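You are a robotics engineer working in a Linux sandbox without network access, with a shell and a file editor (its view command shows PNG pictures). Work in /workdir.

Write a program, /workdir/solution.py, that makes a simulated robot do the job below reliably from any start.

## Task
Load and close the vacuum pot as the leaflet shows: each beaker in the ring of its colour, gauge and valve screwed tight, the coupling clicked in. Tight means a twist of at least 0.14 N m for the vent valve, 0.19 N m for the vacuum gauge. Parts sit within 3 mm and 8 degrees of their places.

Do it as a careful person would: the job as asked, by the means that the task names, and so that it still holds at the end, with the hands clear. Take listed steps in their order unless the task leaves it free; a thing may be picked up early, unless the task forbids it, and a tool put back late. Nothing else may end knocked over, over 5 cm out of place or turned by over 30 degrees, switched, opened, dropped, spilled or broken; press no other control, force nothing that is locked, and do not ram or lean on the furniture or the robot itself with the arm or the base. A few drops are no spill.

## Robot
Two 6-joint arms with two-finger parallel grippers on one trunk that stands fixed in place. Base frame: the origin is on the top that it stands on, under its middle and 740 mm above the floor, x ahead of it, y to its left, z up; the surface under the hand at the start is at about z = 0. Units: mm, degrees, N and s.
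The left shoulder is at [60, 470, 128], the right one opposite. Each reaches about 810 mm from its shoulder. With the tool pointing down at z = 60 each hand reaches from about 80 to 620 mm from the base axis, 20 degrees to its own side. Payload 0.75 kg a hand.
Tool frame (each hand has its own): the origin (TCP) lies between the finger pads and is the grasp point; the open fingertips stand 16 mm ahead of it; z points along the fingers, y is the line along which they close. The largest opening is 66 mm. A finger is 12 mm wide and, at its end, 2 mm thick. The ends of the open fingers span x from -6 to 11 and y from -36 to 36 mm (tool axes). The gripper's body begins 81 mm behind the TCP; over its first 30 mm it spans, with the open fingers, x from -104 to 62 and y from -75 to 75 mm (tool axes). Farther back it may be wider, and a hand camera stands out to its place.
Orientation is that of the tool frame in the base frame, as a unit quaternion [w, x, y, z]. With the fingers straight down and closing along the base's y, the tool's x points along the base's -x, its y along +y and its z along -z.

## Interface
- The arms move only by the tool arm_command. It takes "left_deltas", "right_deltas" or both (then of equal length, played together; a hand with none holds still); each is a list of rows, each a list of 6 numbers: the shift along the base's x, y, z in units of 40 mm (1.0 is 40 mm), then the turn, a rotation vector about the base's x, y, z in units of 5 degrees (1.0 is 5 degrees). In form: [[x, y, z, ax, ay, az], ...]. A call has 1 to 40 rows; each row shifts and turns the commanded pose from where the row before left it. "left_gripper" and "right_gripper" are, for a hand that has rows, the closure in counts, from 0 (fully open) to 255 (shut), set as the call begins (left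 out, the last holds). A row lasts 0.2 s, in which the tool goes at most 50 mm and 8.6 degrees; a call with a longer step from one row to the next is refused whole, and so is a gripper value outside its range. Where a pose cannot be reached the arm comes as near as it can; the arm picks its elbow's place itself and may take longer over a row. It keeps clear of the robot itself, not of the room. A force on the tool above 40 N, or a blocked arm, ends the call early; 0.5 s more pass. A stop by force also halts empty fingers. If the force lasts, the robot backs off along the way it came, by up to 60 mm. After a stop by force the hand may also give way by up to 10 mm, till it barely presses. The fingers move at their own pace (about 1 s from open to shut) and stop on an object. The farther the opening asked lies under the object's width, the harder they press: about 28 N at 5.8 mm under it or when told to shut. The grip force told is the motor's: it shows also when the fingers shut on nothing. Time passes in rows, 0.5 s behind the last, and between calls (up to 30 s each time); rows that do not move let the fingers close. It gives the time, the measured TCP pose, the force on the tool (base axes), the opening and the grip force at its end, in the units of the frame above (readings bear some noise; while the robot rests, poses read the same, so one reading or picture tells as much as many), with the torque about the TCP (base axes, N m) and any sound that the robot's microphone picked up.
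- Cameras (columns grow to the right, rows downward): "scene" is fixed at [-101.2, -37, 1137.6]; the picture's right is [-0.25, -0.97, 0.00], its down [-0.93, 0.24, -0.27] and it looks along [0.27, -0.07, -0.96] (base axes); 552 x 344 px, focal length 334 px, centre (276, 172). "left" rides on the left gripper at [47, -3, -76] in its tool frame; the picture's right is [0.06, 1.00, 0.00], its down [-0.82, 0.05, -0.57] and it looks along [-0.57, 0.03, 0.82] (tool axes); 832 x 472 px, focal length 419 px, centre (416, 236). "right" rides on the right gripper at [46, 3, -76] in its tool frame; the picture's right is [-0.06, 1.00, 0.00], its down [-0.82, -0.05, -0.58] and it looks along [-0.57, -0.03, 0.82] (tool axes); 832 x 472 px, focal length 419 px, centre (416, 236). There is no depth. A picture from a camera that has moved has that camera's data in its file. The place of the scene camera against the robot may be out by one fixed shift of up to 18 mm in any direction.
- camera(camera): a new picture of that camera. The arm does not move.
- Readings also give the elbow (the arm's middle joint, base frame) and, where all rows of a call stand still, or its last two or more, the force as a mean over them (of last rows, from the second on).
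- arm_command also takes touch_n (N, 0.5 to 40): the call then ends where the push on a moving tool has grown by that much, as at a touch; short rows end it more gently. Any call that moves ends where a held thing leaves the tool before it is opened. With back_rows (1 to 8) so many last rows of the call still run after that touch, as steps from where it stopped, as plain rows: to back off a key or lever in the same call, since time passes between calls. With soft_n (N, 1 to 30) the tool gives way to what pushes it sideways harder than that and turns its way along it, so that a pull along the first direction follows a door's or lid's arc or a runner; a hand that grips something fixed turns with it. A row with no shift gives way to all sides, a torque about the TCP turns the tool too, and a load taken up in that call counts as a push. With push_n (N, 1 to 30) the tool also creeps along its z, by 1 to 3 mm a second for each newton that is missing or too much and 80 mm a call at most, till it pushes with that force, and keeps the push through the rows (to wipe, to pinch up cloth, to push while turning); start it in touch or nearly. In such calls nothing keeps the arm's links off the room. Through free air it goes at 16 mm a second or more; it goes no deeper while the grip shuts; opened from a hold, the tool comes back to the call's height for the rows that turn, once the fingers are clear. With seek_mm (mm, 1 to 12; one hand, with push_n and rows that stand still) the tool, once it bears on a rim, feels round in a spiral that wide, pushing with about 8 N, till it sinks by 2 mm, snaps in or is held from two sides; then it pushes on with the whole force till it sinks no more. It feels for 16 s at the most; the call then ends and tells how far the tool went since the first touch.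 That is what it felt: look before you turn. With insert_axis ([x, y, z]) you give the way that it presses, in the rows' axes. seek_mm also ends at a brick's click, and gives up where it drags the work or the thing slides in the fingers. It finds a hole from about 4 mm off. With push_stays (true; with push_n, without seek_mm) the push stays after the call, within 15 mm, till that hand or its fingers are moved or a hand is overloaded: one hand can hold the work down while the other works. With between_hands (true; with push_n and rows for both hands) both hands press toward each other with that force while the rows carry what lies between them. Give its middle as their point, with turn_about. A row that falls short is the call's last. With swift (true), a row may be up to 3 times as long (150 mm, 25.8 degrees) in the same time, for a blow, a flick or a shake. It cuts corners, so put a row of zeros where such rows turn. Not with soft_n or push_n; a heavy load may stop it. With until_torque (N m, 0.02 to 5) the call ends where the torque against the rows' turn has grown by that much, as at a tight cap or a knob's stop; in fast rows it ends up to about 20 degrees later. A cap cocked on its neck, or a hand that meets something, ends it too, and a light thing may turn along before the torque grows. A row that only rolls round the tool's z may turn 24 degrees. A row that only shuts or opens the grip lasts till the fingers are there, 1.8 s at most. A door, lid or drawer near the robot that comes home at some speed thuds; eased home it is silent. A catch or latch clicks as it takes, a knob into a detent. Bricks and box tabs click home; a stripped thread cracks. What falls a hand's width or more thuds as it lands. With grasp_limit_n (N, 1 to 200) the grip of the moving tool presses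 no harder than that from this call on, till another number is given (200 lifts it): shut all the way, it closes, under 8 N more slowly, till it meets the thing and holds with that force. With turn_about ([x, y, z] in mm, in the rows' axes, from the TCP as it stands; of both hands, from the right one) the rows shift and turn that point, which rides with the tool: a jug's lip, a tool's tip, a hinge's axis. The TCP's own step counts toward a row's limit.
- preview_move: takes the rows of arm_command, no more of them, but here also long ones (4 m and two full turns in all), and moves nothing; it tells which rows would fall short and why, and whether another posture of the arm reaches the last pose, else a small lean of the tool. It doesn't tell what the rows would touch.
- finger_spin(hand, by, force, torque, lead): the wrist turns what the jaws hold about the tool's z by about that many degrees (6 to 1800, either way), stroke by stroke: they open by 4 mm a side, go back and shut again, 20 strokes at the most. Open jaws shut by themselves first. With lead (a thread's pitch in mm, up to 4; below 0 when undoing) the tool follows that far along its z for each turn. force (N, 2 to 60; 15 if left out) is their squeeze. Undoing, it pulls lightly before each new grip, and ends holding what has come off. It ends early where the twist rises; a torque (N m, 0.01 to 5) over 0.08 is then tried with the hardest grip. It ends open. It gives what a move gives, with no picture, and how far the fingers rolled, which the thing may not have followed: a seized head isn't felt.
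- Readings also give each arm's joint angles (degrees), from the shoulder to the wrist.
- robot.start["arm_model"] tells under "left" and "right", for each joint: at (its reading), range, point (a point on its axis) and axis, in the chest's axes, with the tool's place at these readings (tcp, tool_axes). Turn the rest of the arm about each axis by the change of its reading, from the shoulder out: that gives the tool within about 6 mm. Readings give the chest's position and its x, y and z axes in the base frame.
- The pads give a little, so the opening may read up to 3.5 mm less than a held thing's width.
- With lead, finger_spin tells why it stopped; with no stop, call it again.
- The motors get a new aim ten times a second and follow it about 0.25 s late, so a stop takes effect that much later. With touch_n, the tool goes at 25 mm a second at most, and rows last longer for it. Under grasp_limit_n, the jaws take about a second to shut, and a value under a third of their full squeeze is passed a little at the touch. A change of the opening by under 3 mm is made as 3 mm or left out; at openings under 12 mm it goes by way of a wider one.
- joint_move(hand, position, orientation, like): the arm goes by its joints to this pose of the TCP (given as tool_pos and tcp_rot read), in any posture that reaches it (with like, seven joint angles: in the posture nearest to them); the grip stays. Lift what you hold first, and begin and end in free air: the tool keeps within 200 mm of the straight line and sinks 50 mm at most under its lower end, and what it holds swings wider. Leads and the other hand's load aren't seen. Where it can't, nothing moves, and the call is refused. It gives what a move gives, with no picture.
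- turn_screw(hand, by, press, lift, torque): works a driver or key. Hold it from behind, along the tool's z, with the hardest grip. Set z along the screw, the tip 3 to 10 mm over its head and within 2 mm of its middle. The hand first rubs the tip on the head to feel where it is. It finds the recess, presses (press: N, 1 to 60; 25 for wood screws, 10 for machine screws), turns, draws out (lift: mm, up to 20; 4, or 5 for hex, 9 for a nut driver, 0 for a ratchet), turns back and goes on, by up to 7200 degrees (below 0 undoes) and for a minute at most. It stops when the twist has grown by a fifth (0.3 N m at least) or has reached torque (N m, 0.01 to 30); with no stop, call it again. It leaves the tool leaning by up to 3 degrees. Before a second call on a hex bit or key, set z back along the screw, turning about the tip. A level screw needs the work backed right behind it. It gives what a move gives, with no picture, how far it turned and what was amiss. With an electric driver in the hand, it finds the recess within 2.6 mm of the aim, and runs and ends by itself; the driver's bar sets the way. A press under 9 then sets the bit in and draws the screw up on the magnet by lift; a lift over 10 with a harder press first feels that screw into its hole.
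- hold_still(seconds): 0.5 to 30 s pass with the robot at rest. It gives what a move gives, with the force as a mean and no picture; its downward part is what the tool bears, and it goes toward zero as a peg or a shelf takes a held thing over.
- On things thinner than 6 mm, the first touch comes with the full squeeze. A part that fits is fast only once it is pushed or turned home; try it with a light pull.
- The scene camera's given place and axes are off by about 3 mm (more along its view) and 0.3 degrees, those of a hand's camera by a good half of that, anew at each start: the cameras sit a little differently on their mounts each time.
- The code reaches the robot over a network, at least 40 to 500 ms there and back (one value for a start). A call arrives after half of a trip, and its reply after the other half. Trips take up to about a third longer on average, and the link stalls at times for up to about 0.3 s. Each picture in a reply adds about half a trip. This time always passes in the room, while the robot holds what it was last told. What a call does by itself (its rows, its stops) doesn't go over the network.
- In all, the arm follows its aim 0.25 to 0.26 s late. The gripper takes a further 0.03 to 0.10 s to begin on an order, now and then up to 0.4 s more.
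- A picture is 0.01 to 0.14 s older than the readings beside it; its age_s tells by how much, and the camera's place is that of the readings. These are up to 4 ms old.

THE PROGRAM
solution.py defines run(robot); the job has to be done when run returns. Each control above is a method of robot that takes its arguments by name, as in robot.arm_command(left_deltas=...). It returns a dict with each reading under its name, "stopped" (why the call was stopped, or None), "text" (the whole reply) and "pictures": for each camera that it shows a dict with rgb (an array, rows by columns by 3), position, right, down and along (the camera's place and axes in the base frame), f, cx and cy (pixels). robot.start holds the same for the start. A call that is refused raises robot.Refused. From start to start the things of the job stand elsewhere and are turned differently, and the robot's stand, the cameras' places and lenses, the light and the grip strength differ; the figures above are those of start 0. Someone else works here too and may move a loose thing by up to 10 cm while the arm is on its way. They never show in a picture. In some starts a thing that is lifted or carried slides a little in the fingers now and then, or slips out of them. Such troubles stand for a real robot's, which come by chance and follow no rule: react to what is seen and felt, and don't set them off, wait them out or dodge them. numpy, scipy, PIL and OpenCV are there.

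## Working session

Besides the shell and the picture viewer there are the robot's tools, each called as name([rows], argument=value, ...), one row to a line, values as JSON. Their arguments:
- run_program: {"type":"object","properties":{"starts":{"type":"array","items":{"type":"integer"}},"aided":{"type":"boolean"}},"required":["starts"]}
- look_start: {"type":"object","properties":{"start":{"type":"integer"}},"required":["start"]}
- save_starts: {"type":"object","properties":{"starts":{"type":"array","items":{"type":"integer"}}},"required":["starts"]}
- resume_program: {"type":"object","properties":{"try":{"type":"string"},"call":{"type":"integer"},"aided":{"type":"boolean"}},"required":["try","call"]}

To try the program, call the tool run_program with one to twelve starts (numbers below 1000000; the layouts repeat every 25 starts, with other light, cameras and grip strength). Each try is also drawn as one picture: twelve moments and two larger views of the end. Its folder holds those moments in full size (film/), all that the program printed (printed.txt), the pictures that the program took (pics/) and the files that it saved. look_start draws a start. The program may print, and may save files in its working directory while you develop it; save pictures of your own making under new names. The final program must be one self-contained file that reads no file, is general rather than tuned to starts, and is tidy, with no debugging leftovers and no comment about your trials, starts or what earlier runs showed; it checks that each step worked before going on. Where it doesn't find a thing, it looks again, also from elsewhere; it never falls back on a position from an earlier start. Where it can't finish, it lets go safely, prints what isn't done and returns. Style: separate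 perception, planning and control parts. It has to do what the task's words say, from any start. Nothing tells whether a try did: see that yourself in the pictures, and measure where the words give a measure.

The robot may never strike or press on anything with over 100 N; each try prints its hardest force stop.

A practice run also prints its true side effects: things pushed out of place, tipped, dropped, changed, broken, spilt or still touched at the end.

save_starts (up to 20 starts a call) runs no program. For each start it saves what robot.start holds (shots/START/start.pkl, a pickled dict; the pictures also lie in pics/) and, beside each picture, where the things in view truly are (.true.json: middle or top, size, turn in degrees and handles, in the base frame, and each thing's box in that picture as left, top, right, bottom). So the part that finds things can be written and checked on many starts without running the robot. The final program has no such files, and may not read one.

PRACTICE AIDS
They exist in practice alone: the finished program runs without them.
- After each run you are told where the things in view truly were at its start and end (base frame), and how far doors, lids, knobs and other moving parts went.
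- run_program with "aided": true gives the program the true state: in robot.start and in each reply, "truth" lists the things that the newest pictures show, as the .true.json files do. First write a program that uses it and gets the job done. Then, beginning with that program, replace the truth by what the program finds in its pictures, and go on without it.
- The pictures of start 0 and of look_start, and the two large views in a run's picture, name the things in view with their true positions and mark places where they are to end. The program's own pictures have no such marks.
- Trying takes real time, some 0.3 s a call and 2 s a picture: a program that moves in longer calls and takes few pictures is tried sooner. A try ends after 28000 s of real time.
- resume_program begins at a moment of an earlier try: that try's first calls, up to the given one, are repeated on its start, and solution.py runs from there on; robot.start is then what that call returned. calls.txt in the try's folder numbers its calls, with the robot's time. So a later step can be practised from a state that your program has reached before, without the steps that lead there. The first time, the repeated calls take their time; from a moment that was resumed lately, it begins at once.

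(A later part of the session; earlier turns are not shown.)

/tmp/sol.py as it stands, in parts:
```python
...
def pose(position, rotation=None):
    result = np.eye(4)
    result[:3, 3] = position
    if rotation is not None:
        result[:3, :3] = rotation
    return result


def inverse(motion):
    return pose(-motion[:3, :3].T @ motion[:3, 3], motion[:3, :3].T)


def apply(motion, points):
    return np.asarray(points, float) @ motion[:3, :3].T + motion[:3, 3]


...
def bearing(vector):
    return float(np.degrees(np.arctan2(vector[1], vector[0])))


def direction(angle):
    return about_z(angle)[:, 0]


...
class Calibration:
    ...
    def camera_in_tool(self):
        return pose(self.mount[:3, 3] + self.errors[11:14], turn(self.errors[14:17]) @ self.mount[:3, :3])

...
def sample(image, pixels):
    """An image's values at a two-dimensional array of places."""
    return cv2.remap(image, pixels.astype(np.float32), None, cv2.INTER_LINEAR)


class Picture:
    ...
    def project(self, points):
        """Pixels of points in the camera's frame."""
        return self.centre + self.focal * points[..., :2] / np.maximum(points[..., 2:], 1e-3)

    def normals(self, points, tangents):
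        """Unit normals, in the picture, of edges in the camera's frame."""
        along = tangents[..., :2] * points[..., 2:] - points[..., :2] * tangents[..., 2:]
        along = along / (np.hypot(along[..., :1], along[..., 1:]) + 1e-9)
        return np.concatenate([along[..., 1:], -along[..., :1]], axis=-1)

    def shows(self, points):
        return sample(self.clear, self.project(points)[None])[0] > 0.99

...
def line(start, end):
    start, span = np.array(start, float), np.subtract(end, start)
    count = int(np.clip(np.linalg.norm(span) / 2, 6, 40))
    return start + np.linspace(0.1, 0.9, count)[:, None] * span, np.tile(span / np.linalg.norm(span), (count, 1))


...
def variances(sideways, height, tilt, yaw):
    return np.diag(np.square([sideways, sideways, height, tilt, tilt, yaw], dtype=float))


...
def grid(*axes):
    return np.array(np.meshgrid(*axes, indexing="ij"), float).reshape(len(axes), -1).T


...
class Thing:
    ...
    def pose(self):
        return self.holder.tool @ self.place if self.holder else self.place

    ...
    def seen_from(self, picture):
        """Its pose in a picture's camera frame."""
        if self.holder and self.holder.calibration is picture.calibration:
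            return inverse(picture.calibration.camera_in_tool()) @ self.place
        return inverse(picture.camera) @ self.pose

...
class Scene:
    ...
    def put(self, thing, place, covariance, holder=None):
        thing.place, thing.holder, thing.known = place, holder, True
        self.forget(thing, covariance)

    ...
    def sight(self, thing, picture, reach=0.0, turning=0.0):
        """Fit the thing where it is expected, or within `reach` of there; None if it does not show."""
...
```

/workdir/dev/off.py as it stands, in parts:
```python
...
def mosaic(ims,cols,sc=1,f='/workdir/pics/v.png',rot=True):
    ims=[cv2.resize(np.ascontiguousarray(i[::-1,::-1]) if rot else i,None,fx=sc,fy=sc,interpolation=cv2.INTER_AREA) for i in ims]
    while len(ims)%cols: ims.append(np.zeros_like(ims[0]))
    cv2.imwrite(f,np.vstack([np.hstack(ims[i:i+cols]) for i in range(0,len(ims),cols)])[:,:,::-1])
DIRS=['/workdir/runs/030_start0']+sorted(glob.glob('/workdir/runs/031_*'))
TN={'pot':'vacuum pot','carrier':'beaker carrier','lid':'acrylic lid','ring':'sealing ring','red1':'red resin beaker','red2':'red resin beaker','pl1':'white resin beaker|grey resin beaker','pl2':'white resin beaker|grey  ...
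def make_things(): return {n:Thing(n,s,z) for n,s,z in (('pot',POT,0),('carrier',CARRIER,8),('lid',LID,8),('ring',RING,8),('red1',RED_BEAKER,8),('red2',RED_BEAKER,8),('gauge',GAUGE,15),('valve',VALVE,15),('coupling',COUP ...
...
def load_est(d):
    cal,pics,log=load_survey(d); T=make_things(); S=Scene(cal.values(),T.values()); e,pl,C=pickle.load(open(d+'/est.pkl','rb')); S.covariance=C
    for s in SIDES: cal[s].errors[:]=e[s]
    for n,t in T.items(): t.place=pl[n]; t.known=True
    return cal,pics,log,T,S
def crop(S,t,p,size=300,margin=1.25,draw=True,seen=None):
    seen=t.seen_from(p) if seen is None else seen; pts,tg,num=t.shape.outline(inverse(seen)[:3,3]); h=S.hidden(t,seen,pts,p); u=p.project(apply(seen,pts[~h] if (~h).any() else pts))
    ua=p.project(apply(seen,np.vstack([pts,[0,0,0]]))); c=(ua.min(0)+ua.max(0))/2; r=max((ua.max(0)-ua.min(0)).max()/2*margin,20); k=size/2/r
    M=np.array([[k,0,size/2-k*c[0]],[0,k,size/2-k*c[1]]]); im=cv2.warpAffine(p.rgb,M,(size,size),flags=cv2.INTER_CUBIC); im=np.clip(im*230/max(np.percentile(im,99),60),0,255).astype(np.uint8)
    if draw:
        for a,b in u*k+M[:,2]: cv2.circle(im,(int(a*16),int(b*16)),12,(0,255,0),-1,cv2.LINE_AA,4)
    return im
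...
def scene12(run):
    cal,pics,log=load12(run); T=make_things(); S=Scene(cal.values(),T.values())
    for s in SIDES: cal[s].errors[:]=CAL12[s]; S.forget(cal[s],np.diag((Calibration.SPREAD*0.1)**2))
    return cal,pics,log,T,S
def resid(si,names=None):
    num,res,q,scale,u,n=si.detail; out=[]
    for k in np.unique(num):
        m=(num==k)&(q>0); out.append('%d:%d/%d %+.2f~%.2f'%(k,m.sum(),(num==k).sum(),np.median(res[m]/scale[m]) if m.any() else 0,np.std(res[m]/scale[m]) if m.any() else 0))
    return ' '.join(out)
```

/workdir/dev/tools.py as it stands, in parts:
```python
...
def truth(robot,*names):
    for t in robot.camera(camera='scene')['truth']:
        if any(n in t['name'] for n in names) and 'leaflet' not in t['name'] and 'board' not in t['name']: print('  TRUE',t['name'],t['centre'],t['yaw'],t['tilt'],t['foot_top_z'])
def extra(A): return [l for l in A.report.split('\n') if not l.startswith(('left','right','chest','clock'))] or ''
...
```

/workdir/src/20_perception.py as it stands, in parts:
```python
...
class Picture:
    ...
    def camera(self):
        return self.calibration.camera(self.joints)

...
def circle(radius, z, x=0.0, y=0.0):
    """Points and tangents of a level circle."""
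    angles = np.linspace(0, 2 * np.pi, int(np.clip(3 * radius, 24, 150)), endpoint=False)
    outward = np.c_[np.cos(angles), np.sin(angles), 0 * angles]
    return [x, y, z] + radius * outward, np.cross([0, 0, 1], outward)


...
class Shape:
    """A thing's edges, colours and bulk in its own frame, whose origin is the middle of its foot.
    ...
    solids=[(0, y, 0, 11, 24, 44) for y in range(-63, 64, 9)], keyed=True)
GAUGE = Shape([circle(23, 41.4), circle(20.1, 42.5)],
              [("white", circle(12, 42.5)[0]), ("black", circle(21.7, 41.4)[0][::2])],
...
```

View /workdir/pics/v.png

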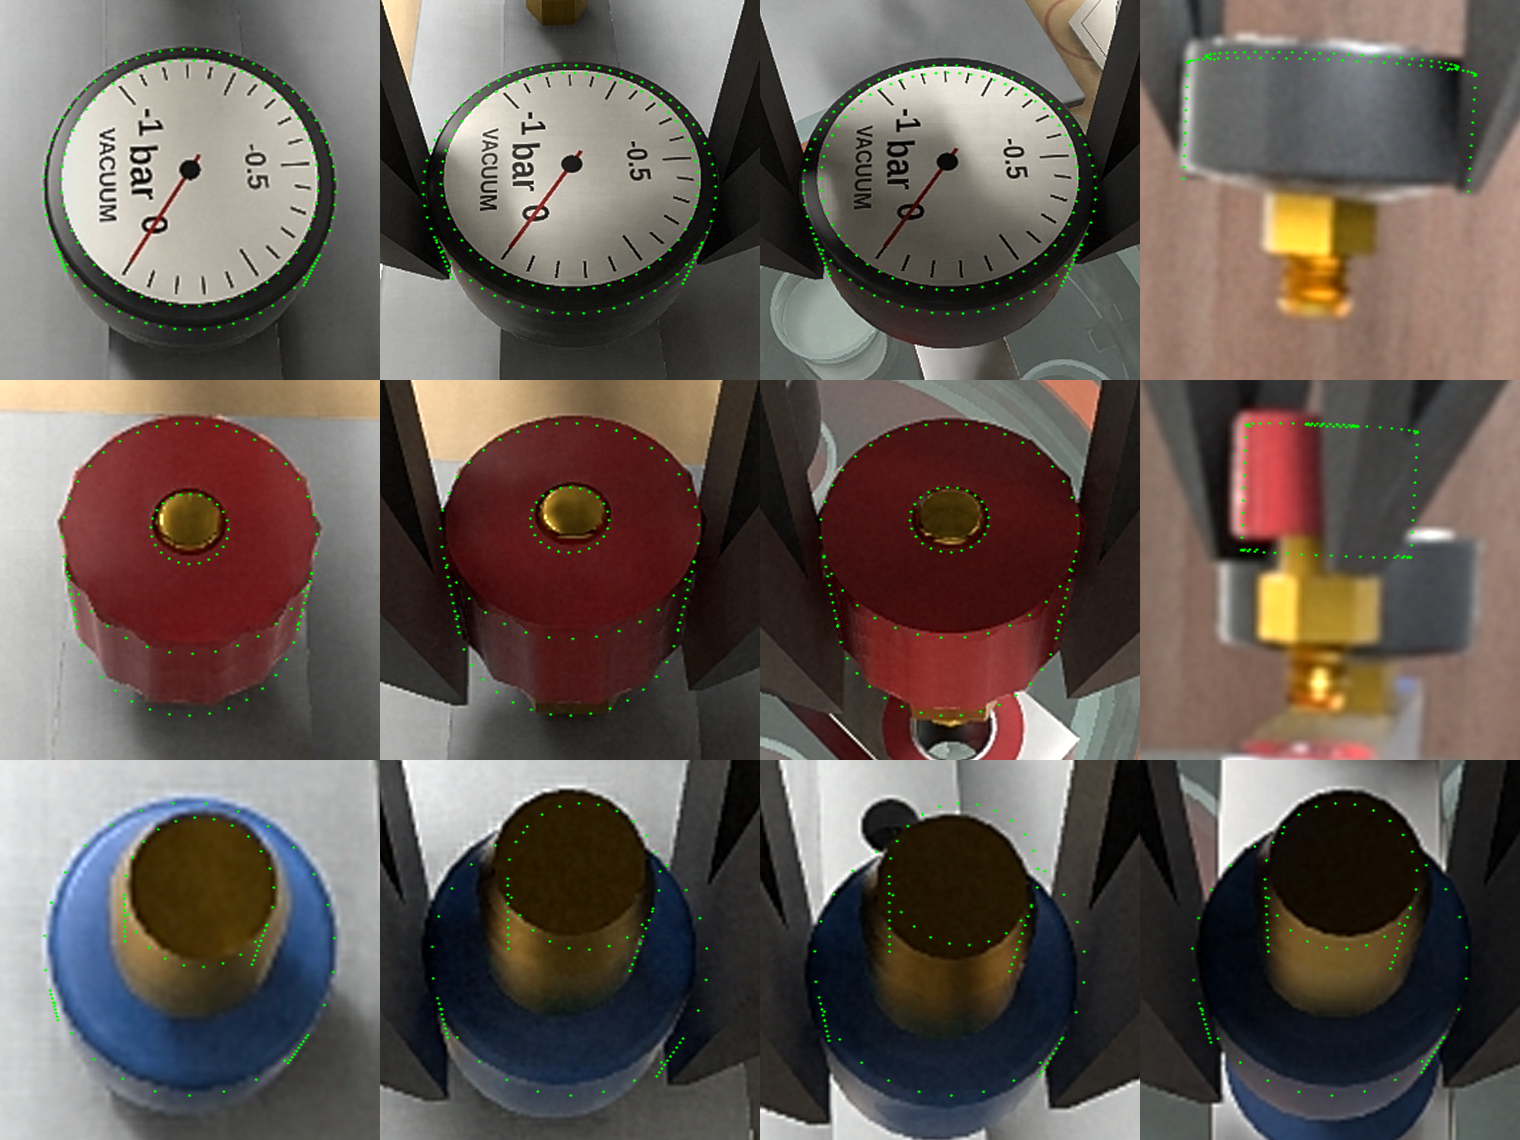

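```bash
cd /workdir; export OMP_NUM_THREADS=1 OPENBLAS_NUM_THREADS=1; cat > /tmp/t2.py <<'E'
exec(open('/workdir/dev/off.py').read())
# side silhouettes (average of views, unwarped to r,z) and circle evidence
views={n:[] for n in ('gauge','valve','coupling')}
for d in DIRS[:3]+DIRS[7:10]:
    cal,pics,log,T,S=load_est(d)
    for n in views:
        for p in pics:
            t=T[n]; se=t.seen_from(p)
            if p.shows(apply(se,[[0,0,30.],[0,0,10],[0,0,45]])).all(): views[n].append((p,se))
ims=[]
for n,R in (('gauge',26),('valve',16),('coupling',12)):
    rs=np.arange(0.5,R,0.1); zs=np.arange(-2,55,0.25); acc=np.zeros((2,len(zs),len(rs))); sil=0
    for p,se in views[n]:
        eye=inverse(se)[:3,3]; b=bearing(eye)
        for k,arc in enumerate((np.arange(-80,81,8),np.arange(100,261,8))):
          for a in arc:
            o=direction(b+a); pts=rs[None,:,None]*o+zs[:,None,None]*np.array([0,0,1.]); P=apply(se,pts); nn=p.normals(P,np.broadcast_to(se[:3,:3]@np.cross([0,0,1],o),P.shape)); u=p.project(P)
            g=np.linalg.norm(sample(p.slope_x,u)*nn[...,:1]+sample(p.slope_y,u)*nn[...,1:],axis=2); acc[k]+=g/(g+4*p.grain)
    print(n,len(views[n]))
    for k in (0,1):
        a=acc[k]/acc[k].max(); im=cv2.applyColorMap((255*a**2).astype(np.uint8),cv2.COLORMAP_INFERNO)[::-1,:,::-1]; im=cv2.resize(im,None,fx=1.5,fy=3.75,interpolation=cv2.INTER_LINEAR).copy()
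        for z in range(0,55,5): y=int((54.75-z)*15); cv2.line(im,(0,y),(8,y),(255,255,255)); cv2.putText(im,str(z),(10,y+4),0,.4,(255,255,255))
        for r in range(2,R,2): x=int((r-.5)*15); cv2.line(im,(x,0),(x,8),(255,255,255)); cv2.putText(im,str(r),(x-5,20),0,.35,(255,255,255))
        ims.append(im)
cv2.imwrite('/workdir/pics/v.png',np.hstack(ims)[:,:,::-1])
E
python /tmp/t2.py
```

```text
gauge 25
valve 28
coupling 22
```

View /workdir/pics/v.png

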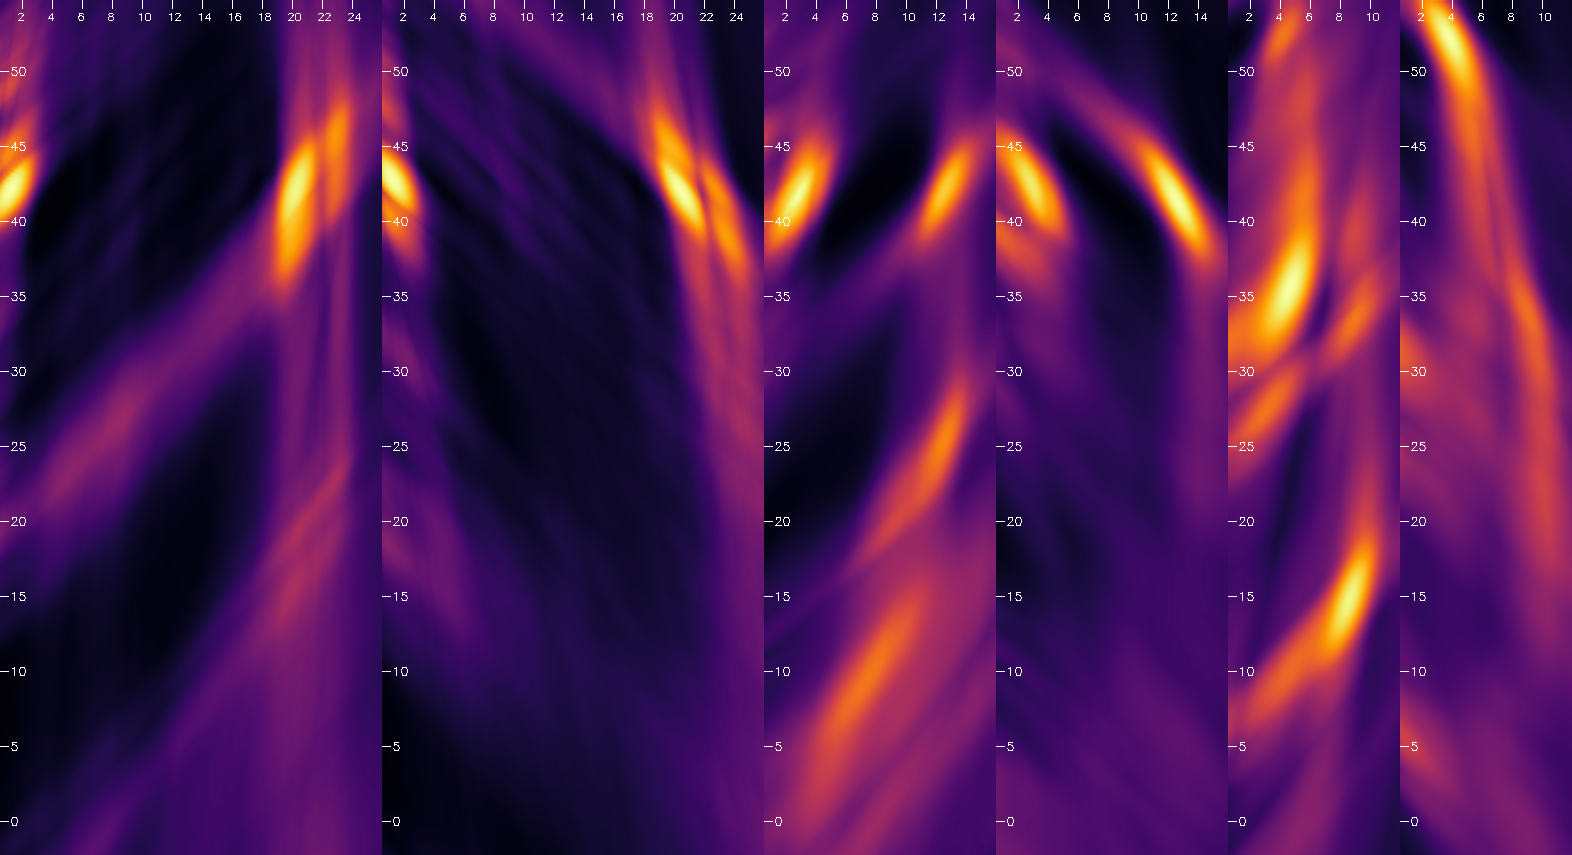

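```bash
cd /workdir; export OMP_NUM_THREADS=1 OPENBLAS_NUM_THREADS=1; python - <<'E'
s=open('src/20_perception.py').read()
i=s.index('GAUGE = Shape(')
s=s[:i]+'''GAUGE = Shape([circle(20.15, 42.3), circle(22.9, 41), circle(23, 22)],
              [("white", circle(12, 42.3)[0]), ("black", circle(21.7, 41.4)[0][::2])],
              walls=[(23, 22, 23, 41), (5.6, 0, 5.6, 10)], solids=[(0, 0, 0, 23, 22, 41), (0, 0, 0, 9, 10, 22)])
VALVE = Shape([circle(12.4, 42), circle(12.4, 24.5), circle(3.4, 42.3)],
              [("red", circle(8.5, 42)[0]), ("brass", circle(1.5, 42.5)[0][::4])],
              walls=[(12.5, 24.5, 12.5, 42), (4.2, 0, 4.2, 10)], solids=[(0, 0, 0, 12.4, 24.5, 42), (0, 0, 0, 8, 10, 24)])
COUPLING = Shape([circle(3.8, 52), circle(4.7, 35), circle(8.8, 33.7), circle(8.7, 14.5)],
                 [("blue", circle(7, 33.7)[0]), ("brass", circle(2, 52)[0][::3])],
                 walls=[(4.7, 35, 4.7, 49), (8.9, 14.5, 8.9, 33.7)], solids=[(0, 0, 0, 4.4, 35, 52), (0, 0, 0, 8.7, 14.5, 33.7)])
'''
open('src/20_perception.py','w').write(s)
E
cat > /tmp/t2.py <<'E'
exec(open('/workdir/dev/off.py').read())
ims=[]
for run,name,idx in ((13,'gauge',(0,2,5,4)),(18,'valve',(0,1,4,3)),(28,'coupling',(0,1,2,4))):
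    cal,pics,log,T,S=scene12(run); t=T[name]
    for i in idx:
        p=pics[i]; c=[x for x in p.truth if x['name']==TN[name]][0]
        S.put(t,pose([*c['centre'][:2],c['foot_top_z'][0]]),variances(1,.7,1.5,1))
        si=S.sight(t,p)
        if si is None: print(name,i,'none'); ims.append(crop(S,t,p,380,1.3)); continue
        W=p.camera@si.seen; cov=np.linalg.inv(si.information+np.eye(6)*1e-2)
        print(name,i,W[:3,3],W[:2,2]*57.3,'sd',np.sqrt(np.diag(cov))[:5],'sup %.2f'%si.support,resid(si))
        ims.append(crop(S,t,p,380,1.3,seen=si.seen))
mosaic(ims,4)
E
python /tmp/t2.py
```

```text
gauge 0 [  35.11 -264.36   15.17] [-0.06 -0.38] sd [0.12 0.2  0.4  0.25 0.19] sup 0.97 0:60/60 +0.06~0.04 1:68/68 -0.14~0.06 2:24/27 +0.05~0.14 3:9/9 +0.15~0.24 4:9/9 +0.07~0.06
gauge 2 [  35.12 -264.23   15.44] [-1.01 -0.48] sd [0.08 0.18 0.26 0.21 0.14] sup 0.93 0:47/47 +0.09~0.05 1:44/44 -0.17~0.09 2:24/24 +0.05~0.14 4:2/2 +0.13~0.00
gauge 5 [180.65 -19.63 138.84] [-1.4  -0.37] sd [0.09 0.17 0.26 0.2  0.15] sup 0.98 0:46/46 +0.10~0.04 1:45/45 -0.14~0.05 2:25/25 +0.03~0.11 4:3/3 +0.19~0.02
gauge 4 [179.7  -22.55 139.22] [-1.66  2.11] sd [0.26 1.89 0.08 0.34 0.19] sup 0.59 0:58/60 -0.41~0.44 1:28/39 +0.60~0.72 2:33/37 +0.07~0.54 3:6/9 +0.25~0.86 4:9/9 -0.04~0.12 5:1/6 +0.85~0.00 6:4/6 +0.17~0.29
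valve 0 [  34.65 -189.44   15.9 ] [ 0.52 -1.98] sd [0.19 0.37 0.63 0.57 0.29] sup 0.69 0:37/37 -0.02~0.20 1:17/18 -0.09~0.25 2:24/24 +0.03~0.15 3:8/8 -0.11~0.20 4:8/8 +0.07~0.08
valve 1 [  35.93 -190.23   15.26] [-2.69  0.25] sd [0.25 0.43 0.55 0.61 0.36] sup 0.81 0:22/23 +0.01~0.14 1:10/11 -0.12~0.10 2:23/24 +0.01~0.11
valve 4 [179.97  38.02 119.98] [ 1.7  -1.46] sd [0.35 0.35 0.55 0.5  0.5 ] sup 0.80 0:22/24 +0.00~0.09 1:10/11 -0.10~0.14 2:23/24 +0.03~0.11
valve 3 none
coupling 0 [  35.16 -341.07   13.35] [-0.08 -0.03] sd [0.11 0.15 1.08 0.22 0.14] sup 0.85 0:23/24 -0.08~0.04 1:13/14 -0.13~0.10 2:26/26 -0.01~0.11 3:10/12 +0.01~0.27 4:7/7 -0.20~0.02 5:7/7 +0.18~0.02 6:9/9 +0.40~0.26 7:9/9 -0.24~0.06
coupling 1 [  35.5  -340.72   12.42] [-0.34  0.08] sd [0.14 0.14 0.95 0.31 0.19] sup 0.88 0:18/19 -0.10~0.02 1:10/10 -0.04~0.16 2:8/8 +0.02~0.03 3:7/7 +0.00~0.04 5:6/7 +0.12~0.21
coupling 2 [  34.47 -341.88  170.42] [-0.29 -0.29] sd [0.15 0.14 0.97 0.32 0.2 ] sup 0.82 0:17/19 -0.14~0.03 1:10/10 -0.09~0.20 2:8/8 -0.02~0.02 3:7/7 +0.08~0.05 5:6/7 +0.09~0.20
coupling 4 [175.53 -80.96 117.53] [-0.4   0.19] sd [0.15 0.14 0.95 0.31 0.19] sup 0.82 0:18/19 -0.10~0.02 1:10/10 +0.01~0.21 2:8/8 +0.01~0.02 3:7/7 +0.01~0.06 5:5/7 +0.05~0.23
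```

View /workdir/pics/v.png

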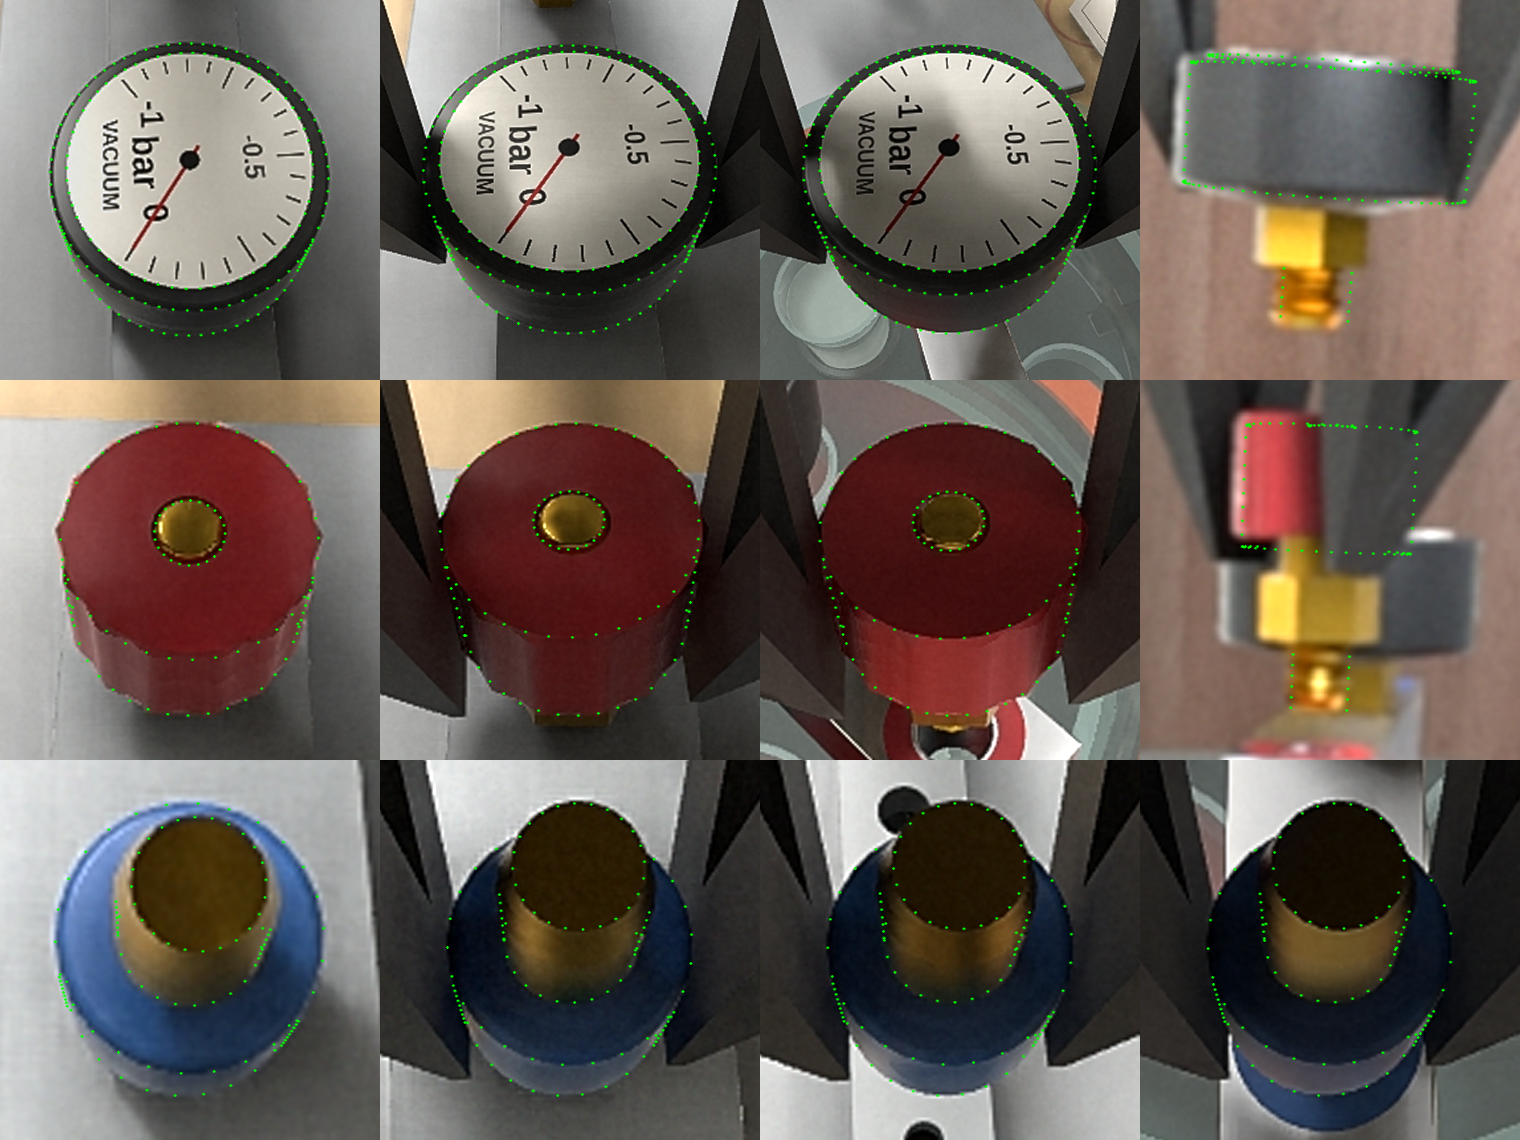

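```bash
cd /workdir; export OMP_NUM_THREADS=1 OPENBLAS_NUM_THREADS=1; cat > /tmp/t2.py <<'E'
exec(open('/workdir/dev/off.py').read())
ims=[]
for run,name,idx,xy in ((18,'valve',(0,1),(35,-191)),(13,'valve',(2,),(35,-191)),(20,'valve',(1,),None)):
    cal,pics,log,T,S=scene12(run); t=T[name]
    for i in idx:
        p=pics[i]; c=[x for x in p.truth if x['name']==TN[name]][0]
        S.put(t,pose([*c['centre'][:2],c['foot_top_z'][0]]),variances(1,.2,.05,1)); S.NOISE=variances(.1,.1,.05,.1)
        si=S.sight(t,p); se=si.seen if si else t.seen_from(p)
        for z in (42,24.5):
            g=grid(np.arange(-15,15,.08),np.arange(-15,15,.08),z).reshape(375,375,3); im=cv2.remap(p.rgb,p.project(apply(se,g)).astype(np.float32),None,cv2.INTER_CUBIC); im=(255*np.clip(im/200,0,1)**.6).astype(np.uint8).copy()
            for r in (12,13): 
                for a in range(0,360,5): cv2.circle(im,(int(16*(187.5+r/.08*np.cos(np.radians(a)))),int(16*(187.5+r/.08*np.sin(np.radians(a))))),10,(0,255,0),-1,cv2.LINE_AA,4)
            ims.append(im)
mosaic(ims[0::2]+ims[1::2],4,rot=False)
E
python /tmp/t2.py
```

```text
(no output)
```

View /workdir/pics/v.png

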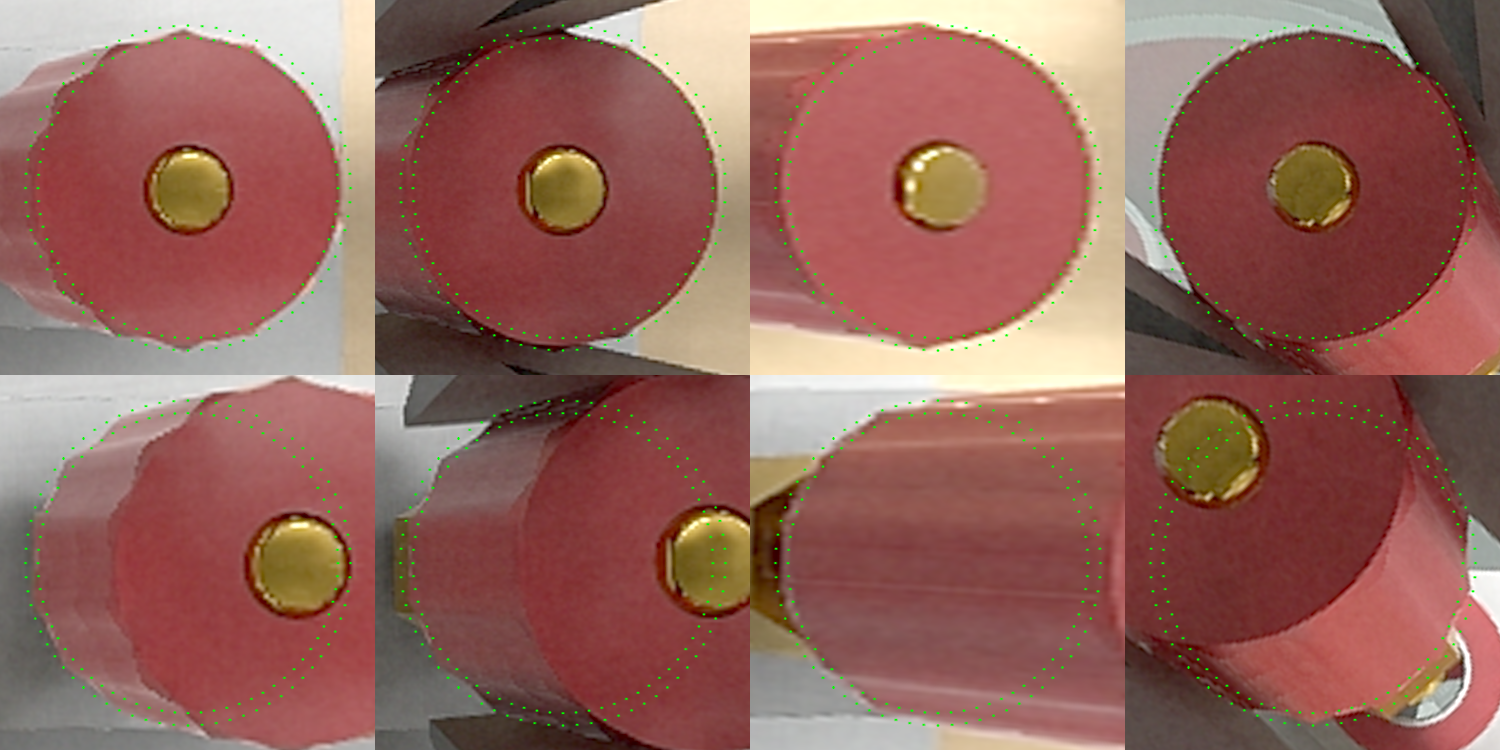

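```bash
cd /workdir; export OMP_NUM_THREADS=1 OPENBLAS_NUM_THREADS=1; cat > /tmp/t2.py <<'E'
exec(open('/workdir/dev/off.py').read())
for edges in ([circle(12.15, 42), circle(12.2, 24.2), circle(3.0, 43)],[circle(12.15, 42), circle(12.3, 24.5), circle(3.55, 42)]):
  ims=[]
  for run,name,idx in ((18,'valve',(0,1,2,4,6)),(20,'valve',(1,3,5,7,8))):
    cal,pics,log,T,S=scene12(run); t=T[name]
    t.shape=Shape(edges,VALVE.patches,[(12.8,26,12.8,40)],VALVE.solids)
    for i in idx:
        p=pics[i]; c=[x for x in p.truth if x['name']==TN[name]][0]
        S.put(t,pose([*c['centre'][:2],c['foot_top_z'][0]]),variances(1,.7,1.5,1))
        si=S.sight(t,p)
        if si is None: print(name,i,'none'); continue
        W=p.camera@si.seen; H=p.calibration.camera_in_tool()@si.seen
        print(run,i,'hand',H[:3,3],H[:2,2]*57.3,'world',W[:3,3],W[:2,2]*57.3,c['tilt'],'sup %.2f'%si.support,resid(si))
E
python /tmp/t2.py
```

```text
18 0 hand [-2.39 -0.62 58.08] [2.81 0.75] world [  35.28 -189.41   16.91] [-0.46 -2.67] 0 sup 0.75 0:36/36 -0.04~0.20 1:14/15 -0.21~0.22 2:24/24 +0.02~0.06 3:7/7 +0.12~0.22 4:7/7 -0.20~0.09
18 1 hand [-1.52 -0.13 35.9 ] [0.67 1.03] world [  34.99 -190.32   16.15] [-0.96 -0.64] 1 sup 0.81 0:22/23 -0.04~0.06 1:8/10 -0.06~0.20 2:24/24 -0.03~0.12
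18 2 hand [-1.97  0.23 35.92] [1.24 0.59] world [  34.95 -190.57  163.43] [-0.34 -0.99] 1 sup 0.77 0:21/23 -0.04~0.08 1:10/10 -0.02~0.24 2:24/24 -0.05~0.11
18 4 hand [-1.88  0.18 36.03] [0.8  0.43] world [180.94  37.36 120.76] [0.67 0.3 ] 1 sup 0.78 0:23/23 -0.06~0.05 1:9/11 +0.01~0.17 2:22/24 +0.02~0.16
18 6 hand [-3.05  0.78 35.64] [ 2.55 -0.63] world [181.45  37.37 113.58] [0.78 1.77] 1 sup 0.74 0:23/24 -0.05~0.05 1:9/10 +0.02~0.15 2:22/24 +0.03~0.18
20 1 hand [-1.86  0.23 36.08] [0.75 0.38] world [182.39  38.96 117.59] [0.49 0.4 ] 1 sup 0.74 0:22/23 -0.08~0.07 1:10/11 -0.02~0.15 2:21/24 +0.09~0.17
20 3 hand [-1.83  0.36 35.9 ] [0.58 0.14] world [181.95  38.84 110.06] [0.29 0.48] 0 sup 0.71 0:22/23 -0.04~0.05 1:9/11 +0.01~0.12 2:21/24 +0.02~0.20
20 5 hand [-3.62  0.18 32.95] [3.33 0.13] world [183.4   37.85 109.2 ] [-1.09  2.78] 0 sup 0.76 0:32/36 -0.10~0.19 1:14/15 -0.06~0.19 2:24/24 +0.06~0.09 3:7/7 +0.12~0.07 4:7/7 -0.00~0.03
20 7 hand [-12.18  -5.43 106.8 ] [2.22 3.28] world [182.72  38.7  105.28] [-0.07  0.63] 0 sup 0.77 0:35/36 -0.17~0.21 1:16/16 +0.05~0.30 2:24/24 -0.08~0.18 3:3/7 +0.37~0.24 4:7/7 +0.12~0.27
valve 8 none
18 0 hand [-1.42 -0.31 58.13] [0.98 0.26] world [  35.06 -190.4    16.86] [-0.14 -0.8 ] 0 sup 0.80 0:35/36 -0.01~0.18 1:16/17 -0.18~0.21 2:24/24 -0.11~0.05 3:6/7 +0.03~0.18 4:7/7 -0.24~0.07
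18 1 hand [-1.04 -0.15 35.63] [0.15 1.08] world [  35.04 -190.79   16.42] [-1.06 -0.12] 1 sup 0.89 0:22/23 -0.02~0.04 1:8/10 +0.03~0.20 2:24/24 -0.12~0.04
18 2 hand [-1.58  0.16 35.69] [0.84 0.67] world [  35.06 -190.96  163.67] [-0.45 -0.6 ] 1 sup 0.88 0:21/23 -0.02~0.08 1:10/10 +0.08~0.23 2:24/24 -0.08~0.03
18 4 hand [-1.42 -0.29 35.64] [0.47 1.17] world [180.92  38.01 121.15] [ 0.98 -0.45] 1 sup 0.89 0:23/23 -0.02~0.04 1:9/10 +0.06~0.14 2:24/24 -0.10~0.12
18 6 hand [-2.51  0.46 35.33] [ 2.08 -0.2 ] world [181.58  37.98 113.9 ] [0.77 1.14] 1 sup 0.84 0:23/24 -0.04~0.04 1:9/10 +0.05~0.16 2:22/24 -0.11~0.10
20 1 hand [-1.43 -0.23 35.73] [0.4 1.1] world [182.35  39.59 117.94] [ 0.76 -0.35] 1 sup 0.86 0:22/23 -0.05~0.05 1:9/10 +0.01~0.14 2:24/24 -0.10~0.14
20 3 hand [-1.64  0.21 35.85] [0.33 0.34] world [181.98  39.08 110.11] [0.27 0.16] 0 sup 0.77 0:22/23 -0.05~0.04 1:8/10 +0.02~0.11 2:22/24 -0.08~0.18
20 5 hand [-1.98 -0.11 32.91] [0.49 0.5 ] world [182.64  39.34 109.25] [0.1  0.18] 0 sup 0.84 0:35/36 -0.06~0.05 1:14/17 +0.00~0.14 2:24/24 -0.05~0.15 3:7/7 +0.14~0.12 4:7/7 +0.09~0.02
20 7 hand [-11.93  -5.1  106.24] [2.19 2.78] world [182.76  39.08 105.86] [-0.38  0.24] 0 sup 0.79 0:35/36 -0.08~0.20 1:16/17 +0.15~0.26 2:24/24 -0.09~0.08 3:5/7 +0.09~0.23 4:7/7 +0.07~0.24
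valve 8 none
```

```bash
cd /workdir; python - <<'E'
s=open('src/20_perception.py').read()
s=s.replace("[circle(12.4, 42), circle(12.4, 24.5), circle(3.4, 42.3)]","[circle(12.13, 42), circle(12.3, 24.5), circle(3.45, 42)]")
s=s.replace("walls=[(12.5, 24.5, 12.5, 42), (4.2, 0, 4.2, 10)], solids=[(0, 0, 0, 12.4, 24.5, 42), (0, 0, 0, 8, 10, 24)])","walls=[(12.8, 26, 12.8, 40)], solids=[(0, 0, 0, 12.3, 24.5, 42)])")
s=s.replace("[circle(20.15, 42.3), circle(22.9, 41), circle(23, 22)]","[circle(20.2, 42.3), circle(22.75, 41), circle(23, 22)]")
s=s.replace("walls=[(23, 22, 23, 41), (5.6, 0, 5.6, 10)], solids=[(0, 0, 0, 23, 22, 41), (0, 0, 0, 9, 10, 22)])","walls=[(23, 22, 23, 41)], solids=[(0, 0, 0, 22.8, 22, 41)])")
s=s.replace("circle(3.8, 52), circle(4.7, 35)","circle(3.7, 52), circle(4.65, 35)")
open('src/20_perception.py','w').write(s)
E
df -h /workdir | tail -1; du -sh runs; for f in 14 16 17 19; do echo "--- e$f"; cat dev/e$f.py; done; ls runs/024_start12 runs/024_start12/pics | head -20
```

```text
/dev/vda        252G  2.7G   79G   4% /
1.2G	runs
--- e14
def run(robot):
    robot=Rec(robot); L=arm12(robot,'left'); R=arm12(robot,'right')
    def both(n): robot.note(target=n); robot.camera(camera='left'); robot.camera(camera='right')
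    try:
        rebase(R,3); tip=(0,0,38)
        for x,y in ((183.4,39.8),(183.9,39.3),(183.0,40.4),(183.9,40.3)):
            T=P_(x,y,153,76+150); R.move(T); R.settle(T,(.35,1.5,.8,5),tip); show(R,T,'hover'); truth(robot,'valve'); both('valve')
            for z in (149,145.5):
                T=at_height(T,z); R.move(T,free=False); show(R,T,'  d')
            truth(robot,'valve'); both('valve')
            if R.tool[2,3]<147.8: break
        else: return
        tot=0
        for k in range(7):
            if k:
                T=P_(182.1,39,147-1.25*k,76+150); R.move(T); R.settle(T,(.6,2.5,1,8)); show(R,T,'back')
            R.grip(0,11,3); R.move(shifted(R.tool,[0,0,-3]),free=False); show(R,T,'press')
            q=R.joints[5]; st=R.roll(300,sink=1.25,until_torque=.08); tot+=R.joints[5]-q; show(R,T,'roll %d'%tot); truth(robot,'valve','lid')
            if st: break
            R.grip(36); 
            if k==0: both('valve')
        R.grip(0,FIRM,2); R.move(shifted(R.tool,[0,0,-3]),free=False); show(R,T,'press')
        for i in range(12):
            R.roll(.7); show(R,None,'tight')
            if R.twist>.3: break
        truth(robot,'valve','lid'); R.grip(40); R.move(at_height(R.tool,200)); both('valve')
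        R.move(P_(35,-340,200,90)); robot.note(target='coupling')
        for T in (P_(35,-340,100,90),P_(35,-380,70,90,30),P_(35,-380,50,90,45)):
            R.move(T); robot.camera(camera='right')
    finally: robot.save()
--- e16
def run(robot):
    R=Arm(robot,Calibration('right',np.eye(4)))
    def prev(Ts):
        last=forward('right',R.aim)[0]; rows=[]
        for T in Ts:
            rows.append((pose_error(last,T)/[40,40,40,5,5,5]).tolist()); last=T
        return robot.preview_move(right_deltas=rows)['text']
    R.move(P_(60,-250,220,90))
    def reach(dh,lean,z,az=100):
        Rm=about_z(az)@about_y(lean)@about_z(dh)@TOOL_DOWN
        ds=np.arange(180,60,-4); Ts=[pose([60,-250,220],Rm)]+[pose(shoulder('right')*[1,1,0]+direction(az)*d+[0,0,z],Rm) for d in ds]
        txt=prev(Ts)
        if 'fall short' not in txt: return 0
        import re
        k=int(re.search(r'row[s]? (\d+)',txt).group(1)); return int(ds[max(k-2,0)])
    for op in (66,30):
      R.grip(op,rows=6)
      for z in (42,60,80):
        print('open',op,'z',z)
        for dh in (-165,-20,-10,0,10,20,165):
            print('  dh',dh,[reach(dh,l,z) for l in (0,5,10,15,20,30,40)])
    for az in (80,90,110,120): print('az',az,[reach(0,l,42,az) for l in (0,5,10,15,20,30)],[reach(0,l,60,az) for l in (0,5,10,15,20,30)])
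--- e17
def run(robot):
    robot=Rec(robot); L=arm12(robot,'left'); R=arm12(robot,'right')
    def both(n): robot.note(target=n); robot.camera(camera='left'); robot.camera(camera='right')
    try:
        rebase(R,4); T=P_(182.8,39,139,76+150); R.settle(T,(.5,2.5,1,8)); show(R,T); R.grip(0,FIRM,3); R.move(shifted(R.tool,[0,0,-3]),free=False); show(R,T,'press')
        q=R.joints[5]; R.roll(200,sink=.8); show(R,T,'fast'); truth(robot,'valve','lid'); p=R.tool[:2,3]
        for i in range(45):
            R.roll(1.5); show(R,None,'tight')
            if i%3==2: truth(robot,'valve','lid')
            if R.twist>.7 or np.linalg.norm(R.tool[:2,3]-p)>3.5: break
        truth(robot,'valve','lid'); R.grip(40); R.move(at_height(R.tool,200)); both('valve')
        h=101+168
        R.move(P_(35,-320,200,h,20)); robot.note(target='coupling')
        T=P_(35,-341,85,h,20); R.move(T); R.settle(T,(.8,3,1,5)); robot.camera(camera='right'); R.grip(32); T=at_height(T,43); R.move(T,10); R.settle(T,(.5,1.5,.7,5)); show(R,T)
        R.grip(0,FIRM,3); show(R,T); robot.camera(camera='right'); R.move(at_height(T,70),6); show(R,at_height(T,70)); R.move(at_height(T,200)); truth(robot,'coupling'); robot.camera(camera='right')
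        L.move(P_(170,220,180,-87,45)); tip=about_y(20).T@[0,0,-32]*[-1,1,-1]; print(tip)
        h=73+165
        R.move(P_(177,-81,200,h,20))
        for x,y in ((177,-81),(178,-81),(176,-81),(177,-80),(177,-82)):
            T=P_(x,y,150,h,20); R.move(T); R.settle(T,(.35,1.5,.8,5),tip); show(R,T,'hover'); truth(robot,'coupling','lid'); both('coupling')
            for z in (145,141):
                T=at_height(T,z); R.move(T,free=False); show(R,T,'  d')
            if R.tool[2,3]<142.5: break
        else: return
        for i in range(14):
            R._send([solve_joints('right',shifted(forward('right',R.aim)[0],[0,0,-2]))]); show(R,None,'push')
            if i%3==2: truth(robot,'coupling','lid')
            if R.force[2]>30: break
        both('coupling'); R.grip(30); R.move(at_height(T,200)); truth(robot,'coupling','lid'); both('coupling')
    finally: robot.save()
--- e19
def run(robot):
    robot=Rec(robot); L=arm12(robot,'left'); R=arm12(robot,'right')
    def both(n): robot.note(target=n); robot.camera(camera='left'); robot.camera(camera='right')
    try:
        R.aim=R.joints+R._lag(R.joints)[0]+np.array([.2,-.58,.92,.3,-.58,.32]); T=R.tool; truth(robot,'coupling','lid'); robot.camera(camera='right')
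        for i in range(16):
            R._send([solve_joints('right',shifted(forward('right',R.aim)[0],[0,0,-2]))]); show(R,None,'push')
            if i%3==2: truth(robot,'coupling','lid')
            if R.force[2]>33: break
        truth(robot,'coupling','lid'); both('coupling'); R.grip(30); R.move(at_height(T,200)); truth(robot,'coupling','lid'); both('coupling')
    finally: robot.save()
runs/024_start12:
calls.txt
film
film.png
log.pkl
pics
printed.txt
solution.py

runs/024_start12/pics:
498_scene.json
498_scene.png
502_scene.json
502_scene.png
506_scene.json
506_scene.png
510_scene.json
510_scene.png
514_scene.json
514_scene.png
```

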